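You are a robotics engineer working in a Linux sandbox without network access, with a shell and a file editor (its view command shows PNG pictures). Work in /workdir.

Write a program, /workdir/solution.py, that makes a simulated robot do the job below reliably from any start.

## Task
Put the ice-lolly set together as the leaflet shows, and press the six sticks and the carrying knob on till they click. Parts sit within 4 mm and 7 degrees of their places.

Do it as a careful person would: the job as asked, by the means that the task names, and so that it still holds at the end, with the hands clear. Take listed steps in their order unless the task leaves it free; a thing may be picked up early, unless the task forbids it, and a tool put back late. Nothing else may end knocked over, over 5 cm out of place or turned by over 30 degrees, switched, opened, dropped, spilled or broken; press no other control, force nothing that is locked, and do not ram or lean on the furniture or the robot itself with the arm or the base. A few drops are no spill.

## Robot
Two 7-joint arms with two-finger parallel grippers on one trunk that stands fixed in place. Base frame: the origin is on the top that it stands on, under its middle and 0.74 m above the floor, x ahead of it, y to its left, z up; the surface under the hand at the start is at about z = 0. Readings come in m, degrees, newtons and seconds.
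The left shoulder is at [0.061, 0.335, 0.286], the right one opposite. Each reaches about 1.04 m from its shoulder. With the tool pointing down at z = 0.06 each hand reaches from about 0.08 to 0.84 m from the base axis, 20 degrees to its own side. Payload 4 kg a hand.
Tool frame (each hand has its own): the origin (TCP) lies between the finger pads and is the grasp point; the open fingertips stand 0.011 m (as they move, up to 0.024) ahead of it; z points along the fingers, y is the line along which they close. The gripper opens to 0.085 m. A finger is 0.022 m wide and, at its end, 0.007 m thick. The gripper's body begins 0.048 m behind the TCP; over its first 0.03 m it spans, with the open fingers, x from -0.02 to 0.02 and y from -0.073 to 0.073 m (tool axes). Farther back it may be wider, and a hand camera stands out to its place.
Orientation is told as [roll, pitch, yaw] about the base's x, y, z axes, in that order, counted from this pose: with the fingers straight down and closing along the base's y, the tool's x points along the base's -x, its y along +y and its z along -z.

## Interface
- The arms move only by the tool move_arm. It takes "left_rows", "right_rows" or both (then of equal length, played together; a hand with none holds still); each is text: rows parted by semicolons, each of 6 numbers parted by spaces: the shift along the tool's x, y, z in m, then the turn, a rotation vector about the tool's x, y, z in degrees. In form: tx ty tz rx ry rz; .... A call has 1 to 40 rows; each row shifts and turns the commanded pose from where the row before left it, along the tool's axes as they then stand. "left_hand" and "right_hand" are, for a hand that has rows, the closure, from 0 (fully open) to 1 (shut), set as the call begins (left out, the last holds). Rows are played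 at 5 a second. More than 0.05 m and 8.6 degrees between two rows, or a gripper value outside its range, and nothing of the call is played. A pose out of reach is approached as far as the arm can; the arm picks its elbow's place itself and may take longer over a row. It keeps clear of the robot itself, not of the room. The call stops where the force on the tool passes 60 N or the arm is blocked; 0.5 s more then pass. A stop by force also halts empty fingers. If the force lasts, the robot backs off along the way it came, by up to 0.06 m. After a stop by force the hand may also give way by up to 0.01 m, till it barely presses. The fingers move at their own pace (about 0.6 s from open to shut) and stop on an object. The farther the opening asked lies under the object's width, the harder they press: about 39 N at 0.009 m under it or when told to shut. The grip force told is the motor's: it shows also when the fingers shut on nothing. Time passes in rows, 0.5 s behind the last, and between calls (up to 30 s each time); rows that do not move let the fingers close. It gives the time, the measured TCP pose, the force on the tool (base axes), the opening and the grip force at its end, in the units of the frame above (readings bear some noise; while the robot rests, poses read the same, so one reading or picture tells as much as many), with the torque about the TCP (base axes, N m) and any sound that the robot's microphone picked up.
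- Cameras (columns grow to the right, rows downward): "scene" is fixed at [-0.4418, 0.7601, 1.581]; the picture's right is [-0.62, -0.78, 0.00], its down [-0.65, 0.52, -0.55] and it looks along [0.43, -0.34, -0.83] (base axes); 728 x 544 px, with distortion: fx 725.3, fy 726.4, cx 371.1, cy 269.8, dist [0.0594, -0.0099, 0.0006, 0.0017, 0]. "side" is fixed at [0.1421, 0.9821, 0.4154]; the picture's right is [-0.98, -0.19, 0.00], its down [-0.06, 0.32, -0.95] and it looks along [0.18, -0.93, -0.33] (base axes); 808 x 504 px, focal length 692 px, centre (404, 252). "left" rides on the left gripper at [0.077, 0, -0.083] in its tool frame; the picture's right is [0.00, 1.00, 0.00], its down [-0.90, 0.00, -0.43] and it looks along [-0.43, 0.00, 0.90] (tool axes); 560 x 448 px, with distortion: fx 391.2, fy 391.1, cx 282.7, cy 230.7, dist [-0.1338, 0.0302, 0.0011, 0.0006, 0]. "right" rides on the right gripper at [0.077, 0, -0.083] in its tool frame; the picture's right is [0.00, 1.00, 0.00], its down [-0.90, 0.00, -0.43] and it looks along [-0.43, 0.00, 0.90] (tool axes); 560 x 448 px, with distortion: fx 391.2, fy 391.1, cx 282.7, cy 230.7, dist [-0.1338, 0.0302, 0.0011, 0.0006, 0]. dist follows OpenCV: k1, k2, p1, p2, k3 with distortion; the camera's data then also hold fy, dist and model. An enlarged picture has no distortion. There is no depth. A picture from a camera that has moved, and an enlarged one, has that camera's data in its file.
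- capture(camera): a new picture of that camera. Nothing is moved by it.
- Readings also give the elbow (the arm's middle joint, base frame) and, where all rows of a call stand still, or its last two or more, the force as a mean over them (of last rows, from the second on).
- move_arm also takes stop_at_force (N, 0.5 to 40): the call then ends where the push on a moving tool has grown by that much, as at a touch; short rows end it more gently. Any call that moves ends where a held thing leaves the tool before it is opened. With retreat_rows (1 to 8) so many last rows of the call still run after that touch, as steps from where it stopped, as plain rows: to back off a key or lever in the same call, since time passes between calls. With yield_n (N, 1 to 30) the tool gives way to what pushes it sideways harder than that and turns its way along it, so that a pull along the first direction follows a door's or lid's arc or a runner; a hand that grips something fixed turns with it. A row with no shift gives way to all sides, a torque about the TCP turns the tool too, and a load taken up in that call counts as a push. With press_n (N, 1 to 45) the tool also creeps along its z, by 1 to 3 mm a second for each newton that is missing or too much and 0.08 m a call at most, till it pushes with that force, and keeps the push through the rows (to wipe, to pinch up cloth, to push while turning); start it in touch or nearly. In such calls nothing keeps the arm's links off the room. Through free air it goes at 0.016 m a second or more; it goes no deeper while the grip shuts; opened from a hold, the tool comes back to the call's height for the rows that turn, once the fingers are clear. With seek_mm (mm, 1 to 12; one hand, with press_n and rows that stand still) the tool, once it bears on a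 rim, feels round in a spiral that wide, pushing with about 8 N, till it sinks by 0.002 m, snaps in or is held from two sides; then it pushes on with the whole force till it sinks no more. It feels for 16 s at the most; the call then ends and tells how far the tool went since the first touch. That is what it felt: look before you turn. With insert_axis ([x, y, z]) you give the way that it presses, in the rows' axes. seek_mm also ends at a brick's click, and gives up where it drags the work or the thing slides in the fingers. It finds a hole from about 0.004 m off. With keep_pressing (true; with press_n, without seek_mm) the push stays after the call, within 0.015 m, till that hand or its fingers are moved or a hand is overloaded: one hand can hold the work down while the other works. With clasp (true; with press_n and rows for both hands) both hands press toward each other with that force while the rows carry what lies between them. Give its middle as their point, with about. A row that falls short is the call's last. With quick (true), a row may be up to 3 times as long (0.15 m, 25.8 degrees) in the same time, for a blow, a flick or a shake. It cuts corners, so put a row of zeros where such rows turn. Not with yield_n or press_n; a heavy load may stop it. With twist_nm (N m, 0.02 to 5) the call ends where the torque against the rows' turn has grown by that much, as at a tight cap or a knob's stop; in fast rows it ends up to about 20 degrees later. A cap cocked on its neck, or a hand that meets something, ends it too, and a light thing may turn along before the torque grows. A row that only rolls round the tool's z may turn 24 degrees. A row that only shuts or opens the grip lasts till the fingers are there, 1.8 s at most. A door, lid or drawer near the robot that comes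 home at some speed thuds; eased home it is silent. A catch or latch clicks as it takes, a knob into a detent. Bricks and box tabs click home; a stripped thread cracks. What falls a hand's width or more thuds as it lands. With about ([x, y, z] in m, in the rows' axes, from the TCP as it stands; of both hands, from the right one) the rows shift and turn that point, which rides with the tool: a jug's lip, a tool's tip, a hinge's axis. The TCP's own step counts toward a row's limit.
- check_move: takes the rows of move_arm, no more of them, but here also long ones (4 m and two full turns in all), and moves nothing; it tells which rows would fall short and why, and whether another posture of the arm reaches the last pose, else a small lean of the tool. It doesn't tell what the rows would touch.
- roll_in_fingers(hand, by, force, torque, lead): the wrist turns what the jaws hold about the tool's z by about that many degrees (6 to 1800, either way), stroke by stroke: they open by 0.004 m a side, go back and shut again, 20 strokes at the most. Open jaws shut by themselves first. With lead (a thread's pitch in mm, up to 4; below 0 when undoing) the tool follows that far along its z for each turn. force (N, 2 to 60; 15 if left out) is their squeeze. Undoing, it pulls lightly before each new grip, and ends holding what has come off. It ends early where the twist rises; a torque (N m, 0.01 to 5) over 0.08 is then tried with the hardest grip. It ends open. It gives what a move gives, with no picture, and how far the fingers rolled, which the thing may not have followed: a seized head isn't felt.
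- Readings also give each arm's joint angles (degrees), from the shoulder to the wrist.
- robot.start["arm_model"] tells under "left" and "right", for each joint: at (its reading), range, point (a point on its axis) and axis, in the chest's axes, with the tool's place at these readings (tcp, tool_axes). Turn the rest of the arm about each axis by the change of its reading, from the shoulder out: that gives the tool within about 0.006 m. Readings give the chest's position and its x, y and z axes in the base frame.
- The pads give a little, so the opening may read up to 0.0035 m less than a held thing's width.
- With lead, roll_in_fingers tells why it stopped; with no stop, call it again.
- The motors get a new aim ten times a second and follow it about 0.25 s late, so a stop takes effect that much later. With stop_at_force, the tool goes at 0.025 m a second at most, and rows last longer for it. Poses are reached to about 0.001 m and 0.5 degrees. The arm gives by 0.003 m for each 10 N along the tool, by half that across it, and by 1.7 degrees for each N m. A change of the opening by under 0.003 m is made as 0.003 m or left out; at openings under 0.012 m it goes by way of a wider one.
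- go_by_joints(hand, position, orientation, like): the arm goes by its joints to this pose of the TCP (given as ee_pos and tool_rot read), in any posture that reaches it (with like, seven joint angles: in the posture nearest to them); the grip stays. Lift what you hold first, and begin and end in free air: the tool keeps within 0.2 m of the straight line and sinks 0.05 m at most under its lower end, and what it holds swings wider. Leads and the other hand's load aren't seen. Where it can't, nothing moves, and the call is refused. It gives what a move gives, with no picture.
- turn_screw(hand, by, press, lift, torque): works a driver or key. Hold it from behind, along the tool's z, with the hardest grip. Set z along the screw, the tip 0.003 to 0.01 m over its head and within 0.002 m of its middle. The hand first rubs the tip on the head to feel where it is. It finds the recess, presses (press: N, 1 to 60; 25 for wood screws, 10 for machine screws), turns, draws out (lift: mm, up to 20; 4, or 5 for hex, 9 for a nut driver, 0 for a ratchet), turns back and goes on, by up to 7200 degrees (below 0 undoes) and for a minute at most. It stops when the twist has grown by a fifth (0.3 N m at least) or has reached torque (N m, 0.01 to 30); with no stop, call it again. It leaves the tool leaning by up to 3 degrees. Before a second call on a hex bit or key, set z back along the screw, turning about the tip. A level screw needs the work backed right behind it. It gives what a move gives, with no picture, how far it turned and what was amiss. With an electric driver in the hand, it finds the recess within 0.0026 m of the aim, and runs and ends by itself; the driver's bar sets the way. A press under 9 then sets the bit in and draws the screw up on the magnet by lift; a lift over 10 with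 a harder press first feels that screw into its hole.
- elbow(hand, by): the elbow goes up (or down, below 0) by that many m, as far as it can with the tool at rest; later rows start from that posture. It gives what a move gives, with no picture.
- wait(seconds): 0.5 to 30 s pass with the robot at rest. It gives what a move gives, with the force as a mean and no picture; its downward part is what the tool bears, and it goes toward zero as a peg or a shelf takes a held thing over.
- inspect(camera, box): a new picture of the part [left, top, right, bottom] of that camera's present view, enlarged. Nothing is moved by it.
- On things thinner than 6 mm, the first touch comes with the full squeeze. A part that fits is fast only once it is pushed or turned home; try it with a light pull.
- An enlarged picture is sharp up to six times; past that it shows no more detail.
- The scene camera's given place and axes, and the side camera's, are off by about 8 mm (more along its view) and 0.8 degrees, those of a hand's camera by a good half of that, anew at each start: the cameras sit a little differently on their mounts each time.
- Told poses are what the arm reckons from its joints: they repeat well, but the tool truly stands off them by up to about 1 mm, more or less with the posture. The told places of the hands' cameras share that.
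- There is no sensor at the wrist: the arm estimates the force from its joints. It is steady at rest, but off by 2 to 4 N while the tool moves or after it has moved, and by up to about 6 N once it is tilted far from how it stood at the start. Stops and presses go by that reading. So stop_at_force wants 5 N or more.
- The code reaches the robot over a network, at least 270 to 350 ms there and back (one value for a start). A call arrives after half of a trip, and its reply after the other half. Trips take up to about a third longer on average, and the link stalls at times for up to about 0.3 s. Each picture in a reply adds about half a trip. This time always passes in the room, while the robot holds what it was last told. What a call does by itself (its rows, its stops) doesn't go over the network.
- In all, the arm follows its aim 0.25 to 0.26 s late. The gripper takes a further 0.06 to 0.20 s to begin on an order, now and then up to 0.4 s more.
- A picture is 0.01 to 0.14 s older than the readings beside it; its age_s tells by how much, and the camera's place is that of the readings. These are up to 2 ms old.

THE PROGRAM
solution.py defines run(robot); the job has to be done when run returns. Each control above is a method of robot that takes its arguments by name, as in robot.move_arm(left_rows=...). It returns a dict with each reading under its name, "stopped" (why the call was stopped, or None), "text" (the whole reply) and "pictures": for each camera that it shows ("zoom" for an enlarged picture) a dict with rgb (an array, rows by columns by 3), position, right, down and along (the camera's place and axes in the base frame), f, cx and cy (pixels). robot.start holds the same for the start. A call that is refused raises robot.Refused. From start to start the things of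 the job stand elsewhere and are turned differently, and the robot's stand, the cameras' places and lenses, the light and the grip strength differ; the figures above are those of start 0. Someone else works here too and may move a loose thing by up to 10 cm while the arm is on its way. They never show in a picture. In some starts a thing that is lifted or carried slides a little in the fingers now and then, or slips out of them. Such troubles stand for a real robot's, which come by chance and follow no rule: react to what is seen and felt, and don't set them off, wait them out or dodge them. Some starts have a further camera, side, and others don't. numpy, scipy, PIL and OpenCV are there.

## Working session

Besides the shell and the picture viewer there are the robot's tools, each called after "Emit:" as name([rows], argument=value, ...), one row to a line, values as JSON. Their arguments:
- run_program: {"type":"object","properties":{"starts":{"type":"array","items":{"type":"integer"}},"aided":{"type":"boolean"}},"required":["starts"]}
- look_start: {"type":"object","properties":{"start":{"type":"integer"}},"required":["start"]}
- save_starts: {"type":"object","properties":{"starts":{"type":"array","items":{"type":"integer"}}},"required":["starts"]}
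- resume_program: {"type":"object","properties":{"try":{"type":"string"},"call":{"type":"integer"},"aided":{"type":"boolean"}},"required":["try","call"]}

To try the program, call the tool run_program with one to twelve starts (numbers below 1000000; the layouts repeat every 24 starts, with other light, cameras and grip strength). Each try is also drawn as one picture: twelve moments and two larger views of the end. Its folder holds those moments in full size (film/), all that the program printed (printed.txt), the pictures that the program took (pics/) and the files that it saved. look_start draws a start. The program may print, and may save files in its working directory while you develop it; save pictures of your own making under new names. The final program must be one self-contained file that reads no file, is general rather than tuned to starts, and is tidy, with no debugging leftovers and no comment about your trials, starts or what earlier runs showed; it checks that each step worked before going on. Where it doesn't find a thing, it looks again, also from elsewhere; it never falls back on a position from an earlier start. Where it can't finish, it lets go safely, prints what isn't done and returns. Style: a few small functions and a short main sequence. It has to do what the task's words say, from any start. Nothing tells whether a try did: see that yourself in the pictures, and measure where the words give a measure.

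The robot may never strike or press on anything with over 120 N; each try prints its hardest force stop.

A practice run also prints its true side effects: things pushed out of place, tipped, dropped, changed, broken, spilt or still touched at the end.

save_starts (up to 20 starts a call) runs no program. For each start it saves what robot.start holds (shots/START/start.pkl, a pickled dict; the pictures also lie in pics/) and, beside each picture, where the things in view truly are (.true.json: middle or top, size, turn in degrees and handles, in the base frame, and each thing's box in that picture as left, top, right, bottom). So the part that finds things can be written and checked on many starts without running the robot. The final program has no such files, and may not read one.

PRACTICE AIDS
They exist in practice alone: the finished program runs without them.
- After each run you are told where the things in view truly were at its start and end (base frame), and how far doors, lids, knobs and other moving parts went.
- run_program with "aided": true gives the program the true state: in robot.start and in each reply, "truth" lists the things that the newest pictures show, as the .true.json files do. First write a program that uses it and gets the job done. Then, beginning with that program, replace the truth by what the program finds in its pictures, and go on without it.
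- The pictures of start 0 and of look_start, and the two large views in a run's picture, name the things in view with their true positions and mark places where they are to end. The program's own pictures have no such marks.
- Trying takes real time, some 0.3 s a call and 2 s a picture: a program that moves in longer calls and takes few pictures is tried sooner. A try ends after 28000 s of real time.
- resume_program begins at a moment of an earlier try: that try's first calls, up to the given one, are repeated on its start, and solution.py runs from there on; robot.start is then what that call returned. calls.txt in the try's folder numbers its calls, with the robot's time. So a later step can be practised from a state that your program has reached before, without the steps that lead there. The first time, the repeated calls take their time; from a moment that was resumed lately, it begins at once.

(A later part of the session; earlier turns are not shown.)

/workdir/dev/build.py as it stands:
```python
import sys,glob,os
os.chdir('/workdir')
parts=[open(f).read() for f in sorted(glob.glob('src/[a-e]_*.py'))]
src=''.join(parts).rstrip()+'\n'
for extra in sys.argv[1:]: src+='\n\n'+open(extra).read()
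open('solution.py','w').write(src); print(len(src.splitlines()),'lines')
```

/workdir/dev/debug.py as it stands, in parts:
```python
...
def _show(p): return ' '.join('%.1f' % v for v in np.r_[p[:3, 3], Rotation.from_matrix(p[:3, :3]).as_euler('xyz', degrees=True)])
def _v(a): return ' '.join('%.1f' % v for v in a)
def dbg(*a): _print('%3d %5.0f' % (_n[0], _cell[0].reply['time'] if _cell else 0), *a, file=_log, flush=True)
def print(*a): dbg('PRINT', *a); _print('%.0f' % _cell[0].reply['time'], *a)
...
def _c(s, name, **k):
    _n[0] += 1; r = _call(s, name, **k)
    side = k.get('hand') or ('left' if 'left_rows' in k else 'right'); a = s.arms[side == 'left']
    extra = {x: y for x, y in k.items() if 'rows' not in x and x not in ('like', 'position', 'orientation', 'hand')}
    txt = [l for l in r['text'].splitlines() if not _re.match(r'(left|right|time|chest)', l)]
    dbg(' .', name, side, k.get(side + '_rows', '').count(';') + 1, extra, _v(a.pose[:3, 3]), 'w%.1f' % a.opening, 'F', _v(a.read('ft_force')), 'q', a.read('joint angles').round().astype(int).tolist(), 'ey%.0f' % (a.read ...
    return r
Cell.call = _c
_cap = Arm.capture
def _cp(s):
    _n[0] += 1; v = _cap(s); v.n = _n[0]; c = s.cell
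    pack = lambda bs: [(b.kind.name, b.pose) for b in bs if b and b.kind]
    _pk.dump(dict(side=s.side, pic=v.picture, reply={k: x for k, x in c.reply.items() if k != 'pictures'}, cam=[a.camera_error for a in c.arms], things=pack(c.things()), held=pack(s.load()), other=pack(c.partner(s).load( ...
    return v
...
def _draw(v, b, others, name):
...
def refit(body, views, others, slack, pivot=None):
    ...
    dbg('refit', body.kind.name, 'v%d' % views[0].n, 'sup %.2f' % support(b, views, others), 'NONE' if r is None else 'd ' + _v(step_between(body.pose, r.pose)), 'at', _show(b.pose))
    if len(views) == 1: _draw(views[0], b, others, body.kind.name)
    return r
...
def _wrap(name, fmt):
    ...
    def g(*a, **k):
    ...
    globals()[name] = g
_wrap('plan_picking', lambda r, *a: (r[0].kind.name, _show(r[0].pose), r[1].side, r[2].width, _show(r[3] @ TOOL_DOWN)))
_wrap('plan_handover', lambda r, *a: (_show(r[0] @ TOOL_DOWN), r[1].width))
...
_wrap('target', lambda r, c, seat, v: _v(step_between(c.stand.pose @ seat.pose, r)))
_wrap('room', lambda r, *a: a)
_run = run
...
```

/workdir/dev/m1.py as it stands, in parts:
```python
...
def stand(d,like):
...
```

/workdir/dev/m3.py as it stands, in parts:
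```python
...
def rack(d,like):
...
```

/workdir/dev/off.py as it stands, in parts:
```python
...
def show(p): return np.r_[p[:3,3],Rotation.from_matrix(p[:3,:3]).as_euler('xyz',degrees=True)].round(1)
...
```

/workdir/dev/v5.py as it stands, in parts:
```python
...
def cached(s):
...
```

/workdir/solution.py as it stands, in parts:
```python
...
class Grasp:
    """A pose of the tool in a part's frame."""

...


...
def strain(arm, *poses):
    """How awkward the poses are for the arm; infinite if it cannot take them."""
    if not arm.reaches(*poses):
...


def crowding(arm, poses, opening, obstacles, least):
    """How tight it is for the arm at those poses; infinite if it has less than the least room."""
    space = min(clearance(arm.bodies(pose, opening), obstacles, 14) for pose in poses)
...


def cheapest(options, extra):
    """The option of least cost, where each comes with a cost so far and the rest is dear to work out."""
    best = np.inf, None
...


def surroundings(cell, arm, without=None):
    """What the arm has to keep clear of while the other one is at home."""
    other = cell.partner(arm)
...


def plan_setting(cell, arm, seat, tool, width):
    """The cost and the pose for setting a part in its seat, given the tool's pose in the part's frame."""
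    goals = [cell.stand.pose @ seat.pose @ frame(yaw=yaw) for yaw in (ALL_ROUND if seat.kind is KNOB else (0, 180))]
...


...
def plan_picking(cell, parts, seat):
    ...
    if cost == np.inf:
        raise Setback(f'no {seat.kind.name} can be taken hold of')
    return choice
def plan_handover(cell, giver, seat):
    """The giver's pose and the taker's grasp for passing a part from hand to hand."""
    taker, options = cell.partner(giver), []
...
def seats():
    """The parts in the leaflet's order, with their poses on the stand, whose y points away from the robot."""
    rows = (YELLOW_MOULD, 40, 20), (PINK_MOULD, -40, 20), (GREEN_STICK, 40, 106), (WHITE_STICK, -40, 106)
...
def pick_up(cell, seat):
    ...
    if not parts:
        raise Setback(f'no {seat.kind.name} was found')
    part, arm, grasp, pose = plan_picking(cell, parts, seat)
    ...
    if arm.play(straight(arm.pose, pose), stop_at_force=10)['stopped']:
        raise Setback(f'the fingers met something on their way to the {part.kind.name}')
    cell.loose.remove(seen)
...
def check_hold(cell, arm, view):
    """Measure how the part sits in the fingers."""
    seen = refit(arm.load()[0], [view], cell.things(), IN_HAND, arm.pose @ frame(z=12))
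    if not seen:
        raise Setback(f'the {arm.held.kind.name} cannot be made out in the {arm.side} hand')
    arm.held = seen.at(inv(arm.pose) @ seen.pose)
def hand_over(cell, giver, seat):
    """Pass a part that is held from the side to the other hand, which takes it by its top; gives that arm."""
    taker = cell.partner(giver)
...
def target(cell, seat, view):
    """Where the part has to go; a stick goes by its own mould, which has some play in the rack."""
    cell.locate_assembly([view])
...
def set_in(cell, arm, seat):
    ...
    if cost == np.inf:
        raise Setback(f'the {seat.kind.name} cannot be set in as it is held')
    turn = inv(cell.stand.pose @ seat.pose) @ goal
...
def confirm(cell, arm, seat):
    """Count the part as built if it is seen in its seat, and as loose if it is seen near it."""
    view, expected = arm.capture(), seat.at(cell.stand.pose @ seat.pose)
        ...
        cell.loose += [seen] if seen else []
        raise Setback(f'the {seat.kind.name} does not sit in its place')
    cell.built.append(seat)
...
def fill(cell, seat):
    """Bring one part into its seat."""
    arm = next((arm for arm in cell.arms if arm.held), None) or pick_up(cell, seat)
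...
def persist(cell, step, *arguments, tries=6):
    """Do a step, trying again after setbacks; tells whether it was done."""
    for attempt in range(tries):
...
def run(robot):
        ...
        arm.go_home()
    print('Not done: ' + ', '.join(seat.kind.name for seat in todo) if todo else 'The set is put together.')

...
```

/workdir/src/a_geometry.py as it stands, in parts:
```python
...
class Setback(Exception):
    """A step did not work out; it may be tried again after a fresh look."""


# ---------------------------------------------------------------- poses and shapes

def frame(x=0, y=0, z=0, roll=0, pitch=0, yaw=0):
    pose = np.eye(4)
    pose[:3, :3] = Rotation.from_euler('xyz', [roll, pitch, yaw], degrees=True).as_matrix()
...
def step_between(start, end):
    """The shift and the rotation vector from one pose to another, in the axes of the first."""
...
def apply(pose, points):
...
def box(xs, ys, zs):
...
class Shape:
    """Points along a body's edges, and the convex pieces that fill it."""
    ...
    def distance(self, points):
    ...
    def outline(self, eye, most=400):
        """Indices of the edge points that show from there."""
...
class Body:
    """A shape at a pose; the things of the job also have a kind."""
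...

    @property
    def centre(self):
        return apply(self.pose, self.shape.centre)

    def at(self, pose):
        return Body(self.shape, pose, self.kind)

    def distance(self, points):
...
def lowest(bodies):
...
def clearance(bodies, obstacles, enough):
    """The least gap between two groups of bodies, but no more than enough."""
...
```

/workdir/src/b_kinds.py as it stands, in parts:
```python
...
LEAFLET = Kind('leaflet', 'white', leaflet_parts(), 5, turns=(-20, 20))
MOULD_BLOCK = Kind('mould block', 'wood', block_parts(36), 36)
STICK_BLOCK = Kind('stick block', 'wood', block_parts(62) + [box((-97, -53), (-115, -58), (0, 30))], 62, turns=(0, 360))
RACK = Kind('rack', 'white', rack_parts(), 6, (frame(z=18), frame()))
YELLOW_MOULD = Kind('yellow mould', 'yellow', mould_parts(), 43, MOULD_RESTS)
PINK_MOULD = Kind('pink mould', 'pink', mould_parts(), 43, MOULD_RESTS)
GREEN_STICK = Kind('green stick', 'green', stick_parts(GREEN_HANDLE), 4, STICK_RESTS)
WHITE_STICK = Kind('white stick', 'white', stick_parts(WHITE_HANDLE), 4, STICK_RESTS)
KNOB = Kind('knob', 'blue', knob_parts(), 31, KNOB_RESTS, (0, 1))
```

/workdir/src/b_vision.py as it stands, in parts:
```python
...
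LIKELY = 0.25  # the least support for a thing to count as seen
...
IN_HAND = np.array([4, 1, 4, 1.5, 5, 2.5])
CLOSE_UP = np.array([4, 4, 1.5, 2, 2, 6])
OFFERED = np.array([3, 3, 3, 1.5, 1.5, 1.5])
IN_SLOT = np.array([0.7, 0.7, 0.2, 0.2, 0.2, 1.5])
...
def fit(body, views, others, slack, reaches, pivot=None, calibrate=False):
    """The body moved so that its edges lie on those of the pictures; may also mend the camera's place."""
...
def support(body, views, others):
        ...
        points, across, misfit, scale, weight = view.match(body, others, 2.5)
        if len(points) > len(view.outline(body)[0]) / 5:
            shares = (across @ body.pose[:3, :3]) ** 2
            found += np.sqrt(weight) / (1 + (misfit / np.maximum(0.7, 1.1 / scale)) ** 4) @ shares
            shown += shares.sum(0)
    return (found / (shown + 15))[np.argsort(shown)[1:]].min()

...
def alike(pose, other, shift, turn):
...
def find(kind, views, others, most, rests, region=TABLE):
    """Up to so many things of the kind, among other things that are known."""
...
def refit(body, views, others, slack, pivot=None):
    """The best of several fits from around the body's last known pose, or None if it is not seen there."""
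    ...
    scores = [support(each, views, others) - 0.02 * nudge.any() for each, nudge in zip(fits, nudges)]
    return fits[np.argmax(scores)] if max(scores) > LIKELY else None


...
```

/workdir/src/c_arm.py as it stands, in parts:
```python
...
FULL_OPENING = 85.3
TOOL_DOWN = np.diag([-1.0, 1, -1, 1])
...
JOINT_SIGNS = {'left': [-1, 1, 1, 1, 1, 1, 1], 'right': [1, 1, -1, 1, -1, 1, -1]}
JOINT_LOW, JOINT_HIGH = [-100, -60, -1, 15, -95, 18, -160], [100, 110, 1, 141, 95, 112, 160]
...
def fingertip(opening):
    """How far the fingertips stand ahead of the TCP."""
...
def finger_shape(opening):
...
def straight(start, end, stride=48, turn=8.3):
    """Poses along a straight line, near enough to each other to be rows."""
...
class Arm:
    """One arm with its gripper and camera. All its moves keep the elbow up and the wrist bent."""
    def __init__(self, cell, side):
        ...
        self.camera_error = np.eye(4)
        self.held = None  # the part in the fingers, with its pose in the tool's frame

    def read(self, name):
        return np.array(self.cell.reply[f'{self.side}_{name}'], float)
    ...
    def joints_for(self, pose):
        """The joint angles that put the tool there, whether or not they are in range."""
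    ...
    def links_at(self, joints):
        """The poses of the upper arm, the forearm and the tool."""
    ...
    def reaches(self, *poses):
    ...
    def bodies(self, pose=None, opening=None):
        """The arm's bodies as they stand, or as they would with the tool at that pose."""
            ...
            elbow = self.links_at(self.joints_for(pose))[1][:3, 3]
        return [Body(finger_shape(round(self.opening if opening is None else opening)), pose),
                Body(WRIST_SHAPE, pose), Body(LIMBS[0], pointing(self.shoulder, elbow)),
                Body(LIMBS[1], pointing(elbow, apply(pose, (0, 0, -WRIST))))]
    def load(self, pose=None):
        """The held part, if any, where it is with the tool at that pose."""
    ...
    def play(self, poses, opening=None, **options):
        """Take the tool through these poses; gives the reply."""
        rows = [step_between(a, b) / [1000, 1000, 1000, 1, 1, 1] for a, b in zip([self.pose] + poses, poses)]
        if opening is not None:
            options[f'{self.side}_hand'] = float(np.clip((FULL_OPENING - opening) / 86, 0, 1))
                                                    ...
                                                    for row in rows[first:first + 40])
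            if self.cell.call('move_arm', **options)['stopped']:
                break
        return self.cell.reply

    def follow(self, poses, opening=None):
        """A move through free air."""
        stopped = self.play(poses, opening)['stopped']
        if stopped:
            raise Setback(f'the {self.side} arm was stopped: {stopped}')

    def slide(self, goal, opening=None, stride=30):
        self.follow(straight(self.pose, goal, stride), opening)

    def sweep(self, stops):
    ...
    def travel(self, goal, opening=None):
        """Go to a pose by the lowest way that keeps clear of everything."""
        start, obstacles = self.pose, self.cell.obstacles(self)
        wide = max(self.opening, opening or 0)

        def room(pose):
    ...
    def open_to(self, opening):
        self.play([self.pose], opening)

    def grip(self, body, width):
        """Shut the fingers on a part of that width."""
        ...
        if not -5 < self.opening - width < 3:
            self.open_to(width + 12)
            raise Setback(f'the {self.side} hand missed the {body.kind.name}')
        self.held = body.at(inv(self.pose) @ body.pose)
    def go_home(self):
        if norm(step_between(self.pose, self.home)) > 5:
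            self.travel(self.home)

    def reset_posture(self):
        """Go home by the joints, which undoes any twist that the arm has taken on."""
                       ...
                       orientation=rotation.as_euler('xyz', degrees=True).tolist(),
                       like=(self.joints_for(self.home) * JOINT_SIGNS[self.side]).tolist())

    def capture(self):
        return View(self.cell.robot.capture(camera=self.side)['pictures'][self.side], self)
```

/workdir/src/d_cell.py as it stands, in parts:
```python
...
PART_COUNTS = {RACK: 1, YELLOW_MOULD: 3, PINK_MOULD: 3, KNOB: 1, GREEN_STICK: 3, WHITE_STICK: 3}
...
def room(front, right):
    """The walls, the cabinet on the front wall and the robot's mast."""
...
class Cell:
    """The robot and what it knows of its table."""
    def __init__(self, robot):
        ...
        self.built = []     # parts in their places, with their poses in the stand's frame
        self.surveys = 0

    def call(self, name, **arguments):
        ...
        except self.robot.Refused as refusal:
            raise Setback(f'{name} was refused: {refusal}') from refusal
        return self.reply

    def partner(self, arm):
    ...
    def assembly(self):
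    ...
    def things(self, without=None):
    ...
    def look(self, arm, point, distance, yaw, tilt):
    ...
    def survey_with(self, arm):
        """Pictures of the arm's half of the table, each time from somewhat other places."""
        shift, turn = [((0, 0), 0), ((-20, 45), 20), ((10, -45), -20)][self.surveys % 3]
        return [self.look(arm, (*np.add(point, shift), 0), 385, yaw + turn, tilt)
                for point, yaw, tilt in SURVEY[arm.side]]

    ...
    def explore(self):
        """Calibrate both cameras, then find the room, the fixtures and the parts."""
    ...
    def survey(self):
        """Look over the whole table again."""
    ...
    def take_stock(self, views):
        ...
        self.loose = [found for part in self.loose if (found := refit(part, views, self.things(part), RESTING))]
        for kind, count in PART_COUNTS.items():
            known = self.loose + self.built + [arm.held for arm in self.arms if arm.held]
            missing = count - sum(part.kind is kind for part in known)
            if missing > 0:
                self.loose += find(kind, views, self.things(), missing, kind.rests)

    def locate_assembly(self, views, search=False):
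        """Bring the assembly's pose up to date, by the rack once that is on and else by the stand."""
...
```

View /workdir/v/a.png

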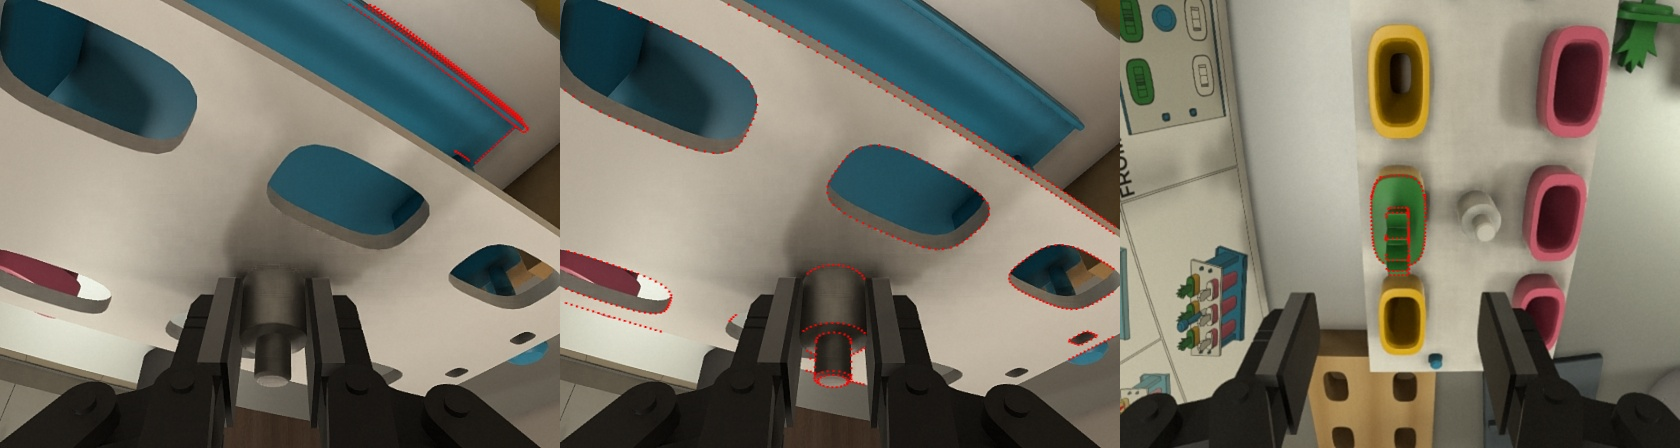

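```bash
cd /workdir; cp -r src v/src_009
cat > src/e_job.py <<'E'
# ---------------------------------------------------------------- choosing how to hold a part

# Height on the part's axis, how far the fingertips pass it, width, yaws of the closing line, pitches from the axis.
END_ON, SIDE_ON = (0, 10, -10, 20, -20, 30, -30), [s * p for p in (76, 89, 102, 115, 128) for s in (1, -1)]
THIN_WAY, WIDE_WAY, ALL_ROUND = (0, 180), (90, 270), range(0, 360, 30)
MOULD_GRIPS = [(81, 5, 26.9, THIN_WAY, END_ON), (81, 5, 49, WIDE_WAY, END_ON)] + [
    (height, 9, width + height * taper, yaws, SIDE_ON)
    for height in (36, 50, 20) for width, taper, yaws in ((33.8, 0.13, WIDE_WAY), (17.8, 0.1, THIN_WAY))]
STICK_GRIPS = [(20, 12, 9.4, THIN_WAY, END_ON), (2, 9, 48.5, WIDE_WAY, SIDE_ON)] + [
    (height, 7, 9, WIDE_WAY, SIDE_ON) for height in (-25, -42)]
GRIPS = {RACK: [(16, 7.5, 20, [s + t for s in WIDE_WAY for t in (0, 15, -15, 30, -30)], END_ON)],
         YELLOW_MOULD: MOULD_GRIPS, PINK_MOULD: MOULD_GRIPS, GREEN_STICK: STICK_GRIPS, WHITE_STICK: STICK_GRIPS,
         KNOB: [(52, 8, 28, ALL_ROUND, END_ON), (8, 7, 17.8, ALL_ROUND, SIDE_ON)]}
STANDOFF = 85
DETOUR = 60  # the cost of having to put a part down in the open and take it anew


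class Grasp:
    """A pose of the tool in a part's frame."""

    def __init__(self, pose, width, cost):
        self.pose, self.width, self.cost = pose, width, cost


def grasps(kind, end_on):
    for rank, (height, depth, width, yaws, pitches) in enumerate(GRIPS[kind]):
        for yaw, pitch in product(yaws, pitches) if (pitches is END_ON) == end_on else ():
            reach = depth - (11 * abs(np.sin(np.radians(pitch))) if end_on else 0) - fingertip(width)
            pose = frame(z=height, yaw=yaw) @ TOOL_DOWN @ frame(pitch=pitch) @ frame(z=reach)
            yield Grasp(pose, width, 4 * rank + (20 if height < 0 else 0))
    if kind in STICKS and not end_on:  # by one end of the lid, which gets a stick out from beside a wall
        for face, end, lean, turn in product(THIN_WAY, (1, -1), (0, 15, 30), THIN_WAY):
            pose = frame(yaw=face) @ frame(22 * end, 0, -0.6, roll=90, yaw=-lean * end)
            yield Grasp(pose @ frame(z=-fingertip(8.8), yaw=turn), 8.8, DETOUR)


def backed(pose, distance):
    return pose @ frame(z=-distance)


def upright(part):
    return part.pose[2, 2] > 0.75


def strain(arm, *poses):
    """How awkward the poses are for the arm; infinite if it cannot take them."""
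    if not arm.reaches(*poses):
        return np.inf
    joints = np.array([arm.joints_for(pose) for pose in poses])
    near_limit = np.clip(15 - np.minimum(joints - JOINT_LOW, JOINT_HIGH - joints)[:, 3:], 0, None)
    return near_limit.max() / 3 + (abs(joints[:, [0, 1, 4, 6]]).max(0) / [40, 35, 45, 60]) ** 2 @ np.ones(4)


def crowding(arm, poses, opening, obstacles, least):
    """How tight it is for the arm at those poses; infinite if it has less than the least room."""
    space = 14
    for pose in poses:
        space = clearance(arm.bodies(pose, opening), obstacles, space)
        if space < least:
            return np.inf
    return (14 - space) ** 2 / 5 + 8 * max(0, 4 - space)


def cheapest(options, extra):
    """The option of least cost, where each comes with a cost so far and the rest is dear to work out."""
    best = np.inf, None
    for cost, *option in sorted(options, key=lambda each: each[0]):
        if cost >= best[0]:
            break
        best = min(best, (cost + extra(*option), option), key=lambda each: each[0])
    return best


def surroundings(cell, arm, without=None):
    """What the arm has to keep clear of while the other one is at home."""
    other = cell.partner(arm)
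    return cell.room + cell.things(without) + other.bodies(other.home)


def plan_setting(cell, arm, seat, tool, width):
    """The cost and the pose for setting a part in its seat, given the tool's pose in the part's frame."""
    goals = [cell.stand.pose @ seat.pose @ frame(yaw=yaw) for yaw in (ALL_ROUND if seat.kind is KNOB else THIN_WAY)]
    options = [(strain(arm, goal @ tool, goal @ frame(z=HOVER[seat.kind]) @ tool), goal) for goal in goals]
    obstacles = surroundings(cell, arm)
    cost, goal = cheapest(options, lambda goal: crowding(arm, [goal @ tool], width + 4, obstacles, 0) / 3)
    return cost, goal and goal[0]


def gripping_pose(part, grasp):
    """The tool's pose for the grasp, drawn back so that the fingers stay off whatever the part lies on."""
    pose = part.pose @ grasp.pose
    short = lowest([part]).clip(0) + 3 - lowest([Body(finger_shape(round(grasp.width)), pose)])
    return backed(pose, max(0, short) / max(0.1, -pose[2, 2]))


def plan_picking(cell, parts, seat):
    """The part, the arm, the grasp, the opening and the tool's pose with which to go on."""
    options = []
    for part, arm in product(parts, cell.arms):
        for grasp in grasps(part.kind, upright(part)):
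            if (part.pose @ grasp.pose)[2, 2] < -0.7:
                pose = gripping_pose(part, grasp)
                drawn = norm(step_between(part.pose @ grasp.pose, pose)[:3])
                cost = grasp.cost + 120 * (1 + pose[2, 2]) + 20 * (not upright(part)) + (np.inf if drawn > 6 else drawn)
                cost += strain(arm, pose, backed(pose, STANDOFF)) + 40 * sum(alike(pose, bad, 15, 10) for bad in cell.tried)
                options += [(cost + tight, part, arm, grasp, grasp.width + gap, pose) for gap, tight in ((14, 0), (8, 10))]

    def extra(part, arm, grasp, opening, pose):
        cost = crowding(arm, [backed(pose, way) for way in (0, 30, STANDOFF)], opening, surroundings(cell, arm, part), 1)
        if cost < np.inf and upright(part):
            cost += min(DETOUR, plan_setting(cell, arm, seat, grasp.pose, grasp.width)[0])
        return cost

    cost, choice = cheapest(options, extra)
    if cost == np.inf:
        raise Setback(f'no {seat.kind.name} can be taken hold of')
    return choice


def plan_lifting(cell, arm):
    """Poses that lift the held part, with a step aside first where it lies under something."""
    def way(aside):
        return [frame(*aside * min(1, height / 12), height) @ arm.pose for height in (6, 12, 30, 50, 75)]

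    def space(aside):
        return min(clearance(arm.bodies(pose)[:2] + arm.load(pose), cell.things(), 4) for pose in way(aside)[1:])

    steps = [] if upright(arm.load()[0]) else [frame(yaw=yaw)[:2, 0] * far for far in (10, 25) for yaw in ALL_ROUND]
    return way(max([np.zeros(2)] + steps, key=lambda aside: space(aside) - norm(aside) / 10))


def plan_handover(cell, giver, seat):
    """The giver's pose and the taker's grasp for passing a part from hand to hand."""
    taker, options = cell.partner(giver), []
    takes = [grasp for grasp in grasps(seat.kind, True) if grasp.pose[2, 2] < -0.99
             and clearance(giver.bodies()[:2], taker.bodies(giver.load()[0].pose @ grasp.pose, grasp.width + 14)[:2], 3) == 3]
    takes = [(grasp, plan_setting(cell, taker, seat, grasp.pose, grasp.width)[0]) for grasp in takes]
    for x, inward, lean, yaw in product((250, 320), (0, 20), (40, 55), ALL_ROUND):
        part = frame(x, -10, 225) @ frame(pitch=inward) @ frame(roll=lean * giver.outward) @ frame(yaw=yaw)
        offer = part @ inv(giver.held.pose)
        cost = (x - 250) / 20 + strain(giver, offer, backed(offer, 60))
        options += [(cost + later + grasp.cost + strain(taker, part @ grasp.pose, backed(part @ grasp.pose, STANDOFF)),
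                     offer, part @ grasp.pose, grasp) for grasp, later in takes if cost < np.inf]

    def extra(offer, take, grasp):
        around = cell.room + cell.things()
        return (crowding(giver, [offer], giver.opening + 14, around, 10)
                + crowding(taker, [take, backed(take, STANDOFF)], grasp.width + 14, around + giver.bodies(offer), 3))

    cost, choice = cheapest(options, extra)
    if cost == np.inf:
        raise BadHold(f'the {seat.kind.name} cannot be passed to the other hand as it is held')
    return choice[0], choice[2]


def plan_putting_down(cell, arm):
    """The tool's pose for laying the held part on an open piece of the table."""
    rests = [rest @ frame(yaw=yaw) @ inv(arm.held.pose) for rest in arm.held.kind.rests for yaw in range(0, 360, 15)
             if yaw % 180 == 0 or arm.held.kind is KNOB]
    tool = min(rests, key=lambda pose: pose[2, 2])
    tool = frame(*-arm.load(tool)[0].centre[:2], -lowest(arm.load(tool) + arm.bodies(tool)[:1])) @ tool
    obstacles = surroundings(cell, arm)
    spots = np.array(list(product(range(170, 580, 40), range(-430, 580, 40), [15])))
    space = np.min([body.distance(spots) for body in obstacles], 0) - arm.held.shape.radius
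    poses = [(frame(*spot[:2], yaw=yaw) @ tool, max(0, 70 - free)) for spot, free in zip(spots, space)
             for yaw in range(0, 360, 45) if free > -arm.held.shape.radius / 3]
    options = [(cramped + strain(arm, pose, frame(z=60) @ pose) + norm(pose[:3, 3] - arm.pose[:3, 3]) / 40, pose)
               for pose, cramped in poses]
    cost, choice = cheapest(options, lambda pose: crowding(arm, [pose], arm.opening + 14, obstacles, 3)
                            if clearance(arm.load(pose), obstacles, 5) == 5 else np.inf)
    if cost == np.inf:
        raise Setback(f'there is no room to put the {arm.held.kind.name} down')
    return choice[0]


# ---------------------------------------------------------------- the steps of the job

HOVER = {RACK: 30, YELLOW_MOULD: 85, PINK_MOULD: 85, GREEN_STICK: 66, WHITE_STICK: 66, KNOB: 28}
CLICKING = STICKS + (KNOB,)


def seats():
    """The parts in the leaflet's order, with their poses on the stand, whose y points away from the robot."""
    rows = (YELLOW_MOULD, 40, 20), (PINK_MOULD, -40, 20), (GREEN_STICK, 40, 106), (WHITE_STICK, -40, 106)
    places = [(kind, frame(x, y, z)) for kind, y, z in rows for x in (0, -66, 66)]
    return [Body(kind.shape, pose, kind) for kind, pose in [(RACK, frame(z=84))] + places + [(KNOB, frame(z=110))]]


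def close_in(arm, part, pose, width, opening):
    """Bring the open fingers round the part and shut them."""
    arm.slide(backed(pose, 35), opening)
    if arm.feel(pose):
        raise Setback(f'the fingers met something on their way to the {part.kind.name}')
    arm.grip(part, width)


def pick_up(cell, seat):
    """Take a part for the seat, first of all one that is in the way on the rack; gives the arm that holds it."""
    if cell.missing(seat.kind):
        cell.survey()
    parts = [part for part in cell.loose if part.kind is seat.kind]
    if not parts:
        raise Setback(f'no {seat.kind.name} was found')
    on_top = [part for part in parts if cell.built and clearance([part], cell.assembly()[1:], 3) < 3]
    part, arm, grasp, opening, pose = plan_picking(cell, on_top or parts, seat)
    cell.partner(arm).go_home()
    cell.tried.append(pose)
    arm.travel(backed(pose, STANDOFF), opening + 25)
    seen = refit(part, [arm.capture()], cell.things(part), CLOSE_UP)
    cell.loose.remove(part)
    if not seen:
        raise Setback(f'the {part.kind.name} is not where it was')
    cell.loose.append(seen)
    close_in(arm, seen, gripping_pose(seen, grasp), grasp.width, opening)
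    cell.loose.remove(seen)
    arm.follow(plan_lifting(cell, arm))
    return arm


def put_down(cell, arm):
    """Lay the held part on an open piece of the table."""
    pose = plan_putting_down(cell, arm)
    cell.partner(arm).go_home()
    arm.travel(frame(z=35) @ pose)
    arm.feel(frame(z=-1) @ pose)
    cell.loose += arm.load(pose)
    arm.let_go(14)
    arm.slide(backed(arm.pose, STANDOFF))


def check_hold(cell, arm, views):
    """Measure how the part sits in the fingers."""
    seen = refit(arm.load()[0], views, cell.things(), IN_HAND, arm.pose @ frame(z=12))
    if not seen:
        raise Setback(f'the {arm.held.kind.name} cannot be made out in the {arm.side} hand')
    arm.held = seen.at(inv(arm.pose) @ seen.pose)


def hand_over(cell, giver, seat):
    """Pass a part that is held from the side to the other hand, which takes it by its top; gives that arm."""
    taker = cell.partner(giver)
    offer, grasp = plan_handover(cell, giver, seat)
    giver.travel(offer)
    taker.travel(backed(giver.load()[0].pose @ grasp.pose, STANDOFF), grasp.width + 40)
    views = [taker.capture(), giver.capture()]
    check_hold(cell, giver, views)
    part = fit(giver.load()[0], views[:1], [], OFFERED, (2, 1.2, 0.8))
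    close_in(taker, part, part.pose @ grasp.pose, grasp.width, grasp.width + 14)
    giver.let_go(18)
    giver.slide(backed(giver.pose, 70))
    giver.go_home()
    return taker


def target(cell, seat, view):
    """Where the part has to go; a stick goes by its own mould, which has some play in the rack."""
    cell.locate_assembly([view])
    goal = cell.stand.pose @ seat.pose
    for mould in cell.assembly() if seat.kind in STICKS else ():
        if norm(apply(mould.pose, (0, 0, 86)) - goal[:3, 3]) < 5:
            others = [body for body in cell.things() if not np.allclose(body.pose, mould.pose)] + view.arm.load()
            goal = fit(mould, [view], others, IN_SLOT, (2, 1.5, 1, 0.8)).pose @ frame(z=86)
    return goal


def line_up(cell, arm, seat):
    """Bring the held part right over its seat; gives the pose that it has to go down to."""
    cost, goal = plan_setting(cell, arm, seat, inv(arm.held.pose), arm.opening)
    if cost == np.inf:
        raise BadHold(f'the {seat.kind.name} cannot be set in as it is held')
    turn, hover = inv(cell.stand.pose @ seat.pose) @ goal, frame(z=HOVER[seat.kind])
    cell.partner(arm).go_home()
    arm.travel(goal @ hover @ inv(arm.held.pose))
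    for _ in range(3):
        view = arm.capture()
        check_hold(cell, arm, [view])
        goal = target(cell, seat, view) @ turn
        settled = alike(goal @ hover, arm.load()[0].pose, 2.5, 2.5)
        arm.slide(goal @ hover @ inv(arm.held.pose), stride=10)
        if settled:
            break
    return goal


def set_in(cell, arm, seat):
    """Lower the held part into its seat, press it till it clicks if it has to, and let go."""
    goal = line_up(cell, arm, seat)
    above, clicks = arm.pose, cell.clicks

    def height():
        return step_between(goal, arm.load()[0].pose)[2]

    arm.feel(goal @ frame(z=0.5) @ inv(arm.held.pose))
    if height() > (8 if seat.kind in CLICKING else 3):
        arm.slide(above)
        raise Setback(f'the {seat.kind.name} caught on its way into its seat')
    for force in (32, 44) if seat.kind in CLICKING else ():
        if cell.clicks == clicks:
            arm.press(force)
    if seat.kind in CLICKING and cell.clicks == clicks:
        arm.slide(above)
        raise Setback(f'the {seat.kind.name} did not click')
    arm.let_go(7)
    arm.slide(frame(z=35) @ arm.pose)
    arm.slide(backed(frame(z=20) @ arm.pose, 30), arm.opening + 35)


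def confirm(cell, arm, seat):
    """Count the part as built if it is seen in its seat, and as loose if it is seen near it."""
    expected, views = seat.at(cell.stand.pose @ seat.pose), []
    for yaw in (None, 150, 210):
        views.append(cell.look(arm, expected.centre, 260, yaw, 15) if yaw else arm.capture())
        seen = refit(expected, views, cell.things(), CLOSE_UP)
        if seen and alike(seen.pose, expected.pose, 3.5, 5):
            cell.built.append(seat)
            return
    cell.loose += [seen] if seen else []
    raise Setback(f'the {seat.kind.name} does not sit in its place')


def fill(cell, seat):
    """Bring one part into its seat."""
    arm = next((arm for arm in cell.arms if arm.held), None) or pick_up(cell, seat)
    if arm.held.pose[2, 2] > -0.7:
        arm = hand_over(cell, arm, seat)
    set_in(cell, arm, seat)
    confirm(cell, arm, seat)
    cell.tried.clear()


def recover(cell, keep):
    """After a setback: note what the hands still hold and draw them back; put the part down unless it is to be kept."""
    cell.call('wait', seconds=0.5)
    for arm in cell.arms:
        if arm.held and (arm.opening < 4 or cell.partner(arm).held and arm.held.pose[2, 2] > -0.7):
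            arm.let_go(18)
    for arm in sorted(cell.arms, key=lambda arm: arm.held is not None):
        if not alike(arm.pose, arm.home, 5, 5):
            arm.play(straight(arm.pose, backed(arm.pose, 40)))
        if not arm.held:
            arm.go_home()
        elif not keep:
            put_down(cell, arm)


def persist(cell, step, *arguments, tries=10):
    """Do a step, trying again after setbacks; tells whether it was done."""
    setback = None
    for attempt in range(tries):
        try:
            if setback:
                recover(cell, keep=attempt % 3 and not isinstance(setback, BadHold))
            step(cell, *arguments)
            return True
        except Setback as latest:
            print(setback := latest)
    return False


def get_ready(cell):
    for arm in cell.arms[::-1]:
        arm.reset_posture()
    cell.explore()


def run(robot):
    cell, todo = Cell(robot), seats()
    if persist(cell, get_ready, tries=3):
        while todo and persist(cell, fill, todo[0]):
            todo.pop(0)
    persist(cell, recover, False, tries=3)
    print('Not done: ' + ', '.join(seat.kind.name for seat in todo) if todo else 'The set is put together.')
E
python3 - <<'E'
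import re
def sub(f,a,b,n=1):
    s=open(f).read(); assert a in s,(f,a); open(f,'w').write(s.replace(a,b,n))
sub('src/a_geometry.py','''look."""

''','''look."""


class BadHold(Setback):
    """The part in the hand has to be put down and taken anew."""

''')
sub('src/b_kinds.py',"KNOB_RESTS, (0, 1))\n","KNOB_RESTS, (0, 1))\nSTICKS = GREEN_STICK, WHITE_STICK\n")
sub('src/b_vision.py','''        if len(points) > len(view.outline(body)[0]) / 5:
            shares = (across @ body.pose[:3, :3]) ** 2
            found += np.sqrt(weight) / (1 + (misfit / np.maximum(0.7, 1.1 / scale)) ** 4) @ shares
            shown += shares.sum(0)
''','''        shares = (across @ body.pose[:3, :3]) ** 2
        found += np.sqrt(weight) / (1 + (misfit / np.maximum(0.7, 1.1 / scale)) ** 4) @ shares
        shown += shares.sum(0)
''')
sub('src/b_vision.py','''    return fits[np.argmax(scores)] if max(scores) > LIKELY else None
''','''    best = fits[np.argmax(scores)]
    if body.kind is KNOB:  # it is round, so a turn about its axis means nothing
        best = best.at(best.pose @ frame(yaw=-step_between(body.pose, best.pose)[5]))
    return best if max(scores) > LIKELY else None
''')
sub('src/c_arm.py','''        self.held = None  # the part in the fingers, with its pose in the tool's frame
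''','''        self.held = None  # the part in the fingers, with its pose in the tool's frame
        self.aim = None   # the pose last commanded, where it is known
''')
sub('src/c_arm.py','''        rows = [step_between(a, b) / [1000, 1000, 1000, 1, 1, 1] for a, b in zip([self.pose] + poses, poses)]
''','''        rows = [step_between(a, b) / [1000, 1000, 1000, 1, 1, 1] for a, b in zip([self.commanded] + poses, poses)]
''')
sub('src/c_arm.py','''            if self.cell.call('move_arm', **options)['stopped']:
                break
        return self.cell.reply

    def follow(self, poses, opening=None):
        """A move through free air."""
        stopped = self.play(poses, opening)['stopped']
        if stopped:
''','''            self.aim = None
            if stopped := self.cell.call('move_arm', **options)['stopped']:
                return stopped
        self.aim = poses[-1]

    def follow(self, poses, opening=None):
        """A move through free air."""
        if stopped := self.play(poses, opening):
''')
sub('src/c_arm.py','"""Take the tool through these poses; gives the reply."""','"""Take the tool through these poses; gives the reason if it was stopped."""')
sub('src/c_arm.py','''    @property
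    def opening(self):''','''    @property
    def commanded(self):
        return self.aim if self.aim is not None and alike(self.aim, self.pose, 4, 2) else self.pose

    @property
    def opening(self):''')
sub('src/c_arm.py','''        self.follow(straight(self.pose, goal, stride), opening)
''','''        self.follow(straight(self.commanded, goal, stride), opening)

    def feel(self, goal):
        """Go slowly towards the pose; tells whether a touch ended the move."""
        return self.play(straight(self.commanded, goal), stop_at_force=9)

    def press(self, force):
        """Push straight down with that force."""
        self.play([self.commanded] * 12, press_n=force, insert_axis=(-self.pose[2, :3]).tolist())
        self.aim = None
''')
sub('src/c_arm.py','''        start, obstacles = self.pose, self.cell.obstacles(self)
        wide = max(self.opening, opening or 0)
''','''        start, obstacles = self.commanded, self.cell.obstacles(self)
        wide = max(self.opening, opening or 0)
''')
sub('src/c_arm.py','''        return [Body(finger_shape(round(self.opening if opening is None else opening)), pose),
''','''        return [Body(finger_shape(round(min(FULL_OPENING, opening or self.opening))), pose),
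''')
sub('src/c_arm.py','''        self.play([self.pose], opening)
''','''        self.play([self.commanded], opening)

    def let_go(self, gap):
        self.held = None
        self.open_to(self.opening + gap)
''')
sub('src/c_arm.py','''            self.open_to(width + 12)
''','''            self.open_to(width + 8)
''')
sub('src/c_arm.py','''        if norm(step_between(self.pose, self.home)) > 5:
''','''        if not alike(self.pose, self.home, 5, 5):
''')
sub('src/c_arm.py','''                       like=(self.joints_for(self.home) * JOINT_SIGNS[self.side]).tolist())
''','''                       like=(self.joints_for(self.home) * JOINT_SIGNS[self.side]).tolist())
        self.aim = None
''')
sub('src/d_cell.py','''        self.surveys = 0
''','''        self.tried = []     # poses of the tool at which taking the present part was tried
        self.surveys = self.clicks = 0
''')
sub('src/d_cell.py','''from refusal
''','''from refusal
        self.clicks += any(sound in self.reply['text'] for sound in ('snap', 'click'))
''')
sub('src/d_cell.py','''        for kind, count in PART_COUNTS.items():
            known = self.loose + self.built + [arm.held for arm in self.arms if arm.held]
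            missing = count - sum(part.kind is kind for part in known)
            if missing > 0:
                self.loose += find(kind, views, self.things(), missing, kind.rests)
''','''        for kind in filter(self.missing, PART_COUNTS):
            self.loose += find(kind, views, self.things(), self.missing(kind), kind.rests)

    def missing(self, kind):
        known = self.loose + self.built + [arm.held for arm in self.arms if arm.held]
        return PART_COUNTS[kind] - sum(part.kind is kind for part in known)
''')
sub('src/d_cell.py','''        shift, turn = [((0, 0), 0), ((-20, 45), 20), ((10, -45), -20)][self.surveys % 3]
        return [self.look(arm, (*np.add(point, shift), 0), 385, yaw + turn, tilt)
''','''        shift, turn, steeper = [((0, 0), 0, 0), ((-20, 45), 20, 8), ((10, -45), -20, 4)][self.surveys % 3]
        return [self.look(arm, (*np.add(point, shift), 0), 385, yaw + turn, min(22, tilt + steeper))
''')
sub('dev/debug.py',"'ey%.0f' % (a.read('elbow')[1] * 1000), ' | '.join(txt))\n    return r","'ey%.0f' % (a.read('elbow')[1] * 1000), ' | '.join(txt))\n    return r\n_play = Arm.play\ndef _pl(s, poses, *a, **k):\n    r = _play(s, poses, *a, **k); e = step_between(poses[-1], s.pose)\n    if norm(e[:3]) > 2.2 or norm(e[3:]) > 1: dbg('   off', _v(e))\n    return r\nArm.play = _pl")
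sub('dev/debug.py',"_show(r[3] @ TOOL_DOWN)))","r[3], _show(r[4] @ TOOL_DOWN)))")
sub('dev/debug.py',"if len(views) == 1: _draw(views[0], b, others, body.kind.name)","for v in views if len(views) <= 3 else (): _draw(v, b, others, body.kind.name)")
sub('dev/debug.py',"extra = {x: y for x, y in k.items() if 'rows' not in x and x not in ('like', 'position', 'orientation', 'hand')}","extra = ' '.join('%s=%.2g' % (x[-5:], y) for x, y in k.items() if 'rows' not in x and x not in ('like', 'position', 'orientation', 'hand', 'insert_axis'))")
sub('dev/debug.py',"dbg(' .', name, side,","dbg(' .', name.replace('move_arm', ''), side[0].upper(),")
sub('dev/debug.py',"a.read('joint angles').round().astype(int).tolist(),","str(a.read('joint angles').round().astype(int).tolist()).replace(' ', ''),")
sub('dev/debug.py',"_wrap('room'","_wrap('plan_putting_down', lambda r, *a: _show(r @ TOOL_DOWN))\n_wrap('room'")
E
cat > dev/p1.py <<'E'
from v5 import *
class R_: pass
def fake(c,arm,pose,w):
    c.reply=dict(c.reply); s=arm.side
    c.reply[s+'_width']=w/1000; c.reply[s+'_ee_pos']=pose[:3,3]/1000; c.reply[s+'_tool_rot']=Rotation.from_matrix((pose@TOOL_DOWN)[:3,:3]).as_euler('xyz',degrees=True)
    c.reply[s+'_elbow']=arm.links_at(arm.joints_for(pose))[1][:3,3]/1000
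def simulate(c):
    out=[]
    for seat in seats():
      for attempt in range(3):
        try:
            t=time.time(); part,arm,g,op,pose=plan_picking(c,[p for p in c.loose if p.kind is seat.kind],seat); c.loose.remove(part)
            o='%s%s w%.0f+%.0f t%.0f c%.0f'%(seat.kind.name[0]+seat.kind.name.split()[-1][0],arm.side[0].upper(),g.width,op-g.width,np.degrees(np.arccos(-pose[2,2].clip(-1,1))),clearance(arm.bodies(pose,op),surroundings(c,arm),30))
            arm.held=part.at(inv(pose)@part.pose); fake(c,arm,pose,g.width); up=plan_lifting(c,arm)[-1]; a=norm((up-pose)[:2,3])
            if a>1: o+=' aside%.0f'%a
            fake(c,arm,up,g.width)
            try:
                if arm.held.pose[2,2]>-.7: off,g2=plan_handover(c,arm,seat); o+=' H'
                elif plan_setting(c,arm,seat,inv(arm.held.pose),g.width)[0]==np.inf: raise BadHold()
            except BadHold:
                p=plan_putting_down(c,arm); c.loose+=arm.load(p); out.append(o+' DOWN(%.0f,%.0f) %.0fs'%(*p[:2,3],time.time()-t)); arm.held=None; continue
            arm.held=None
            if 'c30' not in o and clearance(arm.bodies(pose,op),surroundings(c,arm),30)<5 or 'aside' in o or time.time()-t>4: out.append(o+' %.0fs'%(time.time()-t))
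        except Setback as e: out.append('**'+str(e))
        break
      c.built.append(seat)
    return out
if __name__=='__main__':
  for s in range(12):
    c0,vs,good,bad=cached(s); R_.start=c0.reply; c=Cell(R_); c.stand=good[0]
    if c.stand.pose[0,1]<0: c.stand=c.stand.at(c.stand.pose@frame(yaw=180))
    c.fixtures=[b for b in good if b.kind in(LEAFLET,MOULD_BLOCK,STICK_BLOCK)]; c.loose=[b for b in good if b.kind in PART_COUNTS]
    c.fixtures+=[Body(Shape([box((-120,120),(-62,62),(-18,-2))],4),r.pose) for r in c.loose if r.kind is RACK]
    c.room=room(652 if s in(1,11) else 702,-580 if s in(4,9,10) else -530); t=time.time(); out=simulate(c)
    print(s,'%.0fs'%(time.time()-t),'; '.join(out),flush=True)
E
export OMP_NUM_THREADS=1 OPENBLAS_NUM_THREADS=1; timeout 560 python3 dev/p1.py 2>&1 | cut -c1-400
```

```text
Traceback (most recent call last):
  File "/workdir/dev/p1.py", line 30, in <module>
    c0,vs,good,bad=cached(s); R_.start=c0.reply; c=Cell(R_); c.stand=good[0]
                   ~~~~~~^^^
  File "/workdir/dev/v5.py", line 4, in cached
    c,vs=load(sorted(glob.glob(f'runs/00[89]_start{s}'))[-1]); ce,out=pickle.load(open(f'v/c{s}.pkl','rb'))
         ~~~~^^^^^^^^^^^^^^^^^^^^^^^^^^^^^^^^^^^^^^^^^^^^^^^^
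  File "/workdir/dev/off.py", line 12, in load
    for e in pickle.load(open(folder+'/log.pkl','rb')):
                         ~~~~^^^^^^^^^^^^^^^^^^^^^^^^
FileNotFoundError: [Errno 2] No such file or directory: 'runs/009_start0/log.pkl'
```

```bash
cd /workdir; sed -i "s/00\[89\]_start/008_start/" dev/*.py; export OMP_NUM_THREADS=1 OPENBLAS_NUM_THREADS=1; timeout 560 python3 dev/p1.py 2>&1 | cut -c1-400; cat dev/v4.py
```

```text
0 8s 
1 7s gsL w48+14 t1 c3 H 1s
2 6s 
3 7s wsR w9+14 t13 c12 aside10 DOWN(548,-362) 1s
4 8s gsL w9+14 t19 c20 DOWN(582,382) 1s
5 7s gsR w9+14 t11 c6 DOWN(501,-452) 2s
6 6s ymR w40+8 t11 c2 aside10 H 1s; gsR w9+14 t13 c13 aside10 H 0s; wsR w9+14 t12 c12 aside10 H 1s; **no white stick can be taken hold of
7 5s 
8 5s 
9 6s gsL w48+14 t2 c4 aside10 H 1s
10 7s wsR w9+14 t13 c29 DOWN(548,-402) 1s
11 8s gsR w9+14 t11 c30 DOWN(261,-408) 1s
from off import *
# cache candidates for tuning the verification
for s in map(int,sys.argv[1:]):
    c,vs=load(sorted(glob.glob(f'runs/008_start{s}'))[-1])
    for a in c.arms:
        mine=[v for v in vs if v.arm is a]; cal=[v for v in mine if v.tag=='cal']
        st=fit(guesses(STAND,np.eye(4),cal[:1],[],TABLE,1)[0],mine,[],LEVEL,(14,14,10,10,7,5,3,2,1.5,1.5,1),calibrate=True)
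    known=[st]; sv=[v for v in vs if v.tag=='survey']; out=[('stand',st.pose,True)]
    for k in (LEAFLET,STICK_BLOCK,MOULD_BLOCK,RACK,YELLOW_MOULD,PINK_MOULD,KNOB,GREEN_STICK,WHITE_STICK):
        n=3 if k.name.split()[-1] in('mould','stick') else 1
        f=find(k,sv,known,n,((400,560),(-100,200)) if k is LEAFLET else TABLE); known+=f[:n]
        out+=[(k.name,b.pose,i<n) for i,b in enumerate(f)]
    pickle.dump(([a.camera_error for a in c.arms],out),open(f'v/c{s}.pkl','wb'))
```

```bash
cd /workdir; export OMP_NUM_THREADS=1 OPENBLAS_NUM_THREADS=1
cat > dev/p3.py <<'E'
from p1 import *
s=6
c0,vs,good,bad=cached(s); R_.start=c0.reply; c=Cell(R_); c.stand=good[0]
if c.stand.pose[0,1]<0: c.stand=c.stand.at(c.stand.pose@frame(yaw=180))
c.fixtures=[b for b in good if b.kind in(LEAFLET,MOULD_BLOCK,STICK_BLOCK)]; c.room=room(702,-530)
part=[b for b in good if b.kind is WHITE_STICK and abs(b.pose[0,3]-425)<10][0]
for n in (0,12):
  c.built=seats()[:n]; res=[]
  for arm in c.arms:
    for g in grasps(WHITE_STICK,False):
        p=part.pose@g.pose
        if p[2,2]<-.7:
            p=gripping_pose(part,g); ob=surroundings(c,arm)
            cl=[(clearance([b],[o],30),i,o.kind.name if o.kind else 'room') for w in (0,30,85) for i,b in enumerate(arm.bodies(backed(p,w),g.width+8)) for o in ob]
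            res.append((min(cl),arm.side,g.width,show(g.pose)[2],show(p@TOOL_DOWN),arm.reaches(p,backed(p,85))))
  for r in sorted(res,key=lambda r:-r[0][0])[:6]: print(n,r)
E
python3 dev/p3.py; python3 dev/build.py dev/debug.py
```

```text
0 ((np.float64(10.085006477986944), 0, 'stand'), 'right', 8.8, np.float64(-0.6), array([435.1, -28.7,  37.2,  12.3,  -0.3,  79.7]), True)
0 ((np.float64(10.085006477986944), 0, 'stand'), 'right', 8.8, np.float64(-0.6), array([ 435.1,  -28.7,   37.2,  -12.3,    0.3, -100.3]), True)
0 ((np.float64(10.085006477986944), 0, 'stand'), 'left', 8.8, np.float64(-0.6), array([435.1, -28.7,  37.2,  12.3,  -0.3,  79.7]), True)
0 ((np.float64(10.085006477986944), 0, 'stand'), 'left', 8.8, np.float64(-0.6), array([ 435.1,  -28.7,   37.2,  -12.3,    0.3, -100.3]), True)
0 ((np.float64(9.77092784560105), 0, 'stand'), 'right', 8.8, np.float64(-0.6), array([436.1, -22.4,  36.4, -12.7, -14.3, -97. ]), True)
0 ((np.float64(9.77092784560105), 0, 'stand'), 'left', 8.8, np.float64(-0.6), array([436.1, -22.4,  36.4, -12.7, -14.3, -97. ]), True)
12 ((np.float64(7.143082427901788), 0, 'stick block'), 'right', 9, np.float64(-41.7), array([470.8, -57.5,  29.5,   0.3,  11.3, -10.2]), True)
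12 ((np.float64(7.143082427901788), 0, 'stick block'), 'left', 9, np.float64(-41.7), array([470.8, -57.5,  29.5,   0.3,  11.3, -10.2]), True)
12 ((np.float64(1.810701062064254), 0, 'stick block'), 'right', 9, np.float64(-28.6), array([459.4, -55.4,  30.2,   0.4,  24.3, -10.1]), True)
12 ((np.float64(1.810701062064254), 0, 'stick block'), 'left', 9, np.float64(-28.6), array([459.4, -55.4,  30.2,   0.4,  24.3, -10.1]), True)
12 ((np.float64(-2.256395565415051), 0, 'rack'), 'right', 8.8, np.float64(-0.6), array([436.6, -16.5,  34.1,  14.1,  28.9,  86.7]), True)
12 ((np.float64(-2.256395565415051), 0, 'rack'), 'left', 8.8, np.float64(-0.6), array([436.6, -16.5,  34.1,  14.1,  28.9,  86.7]), True)
1302 lines
```

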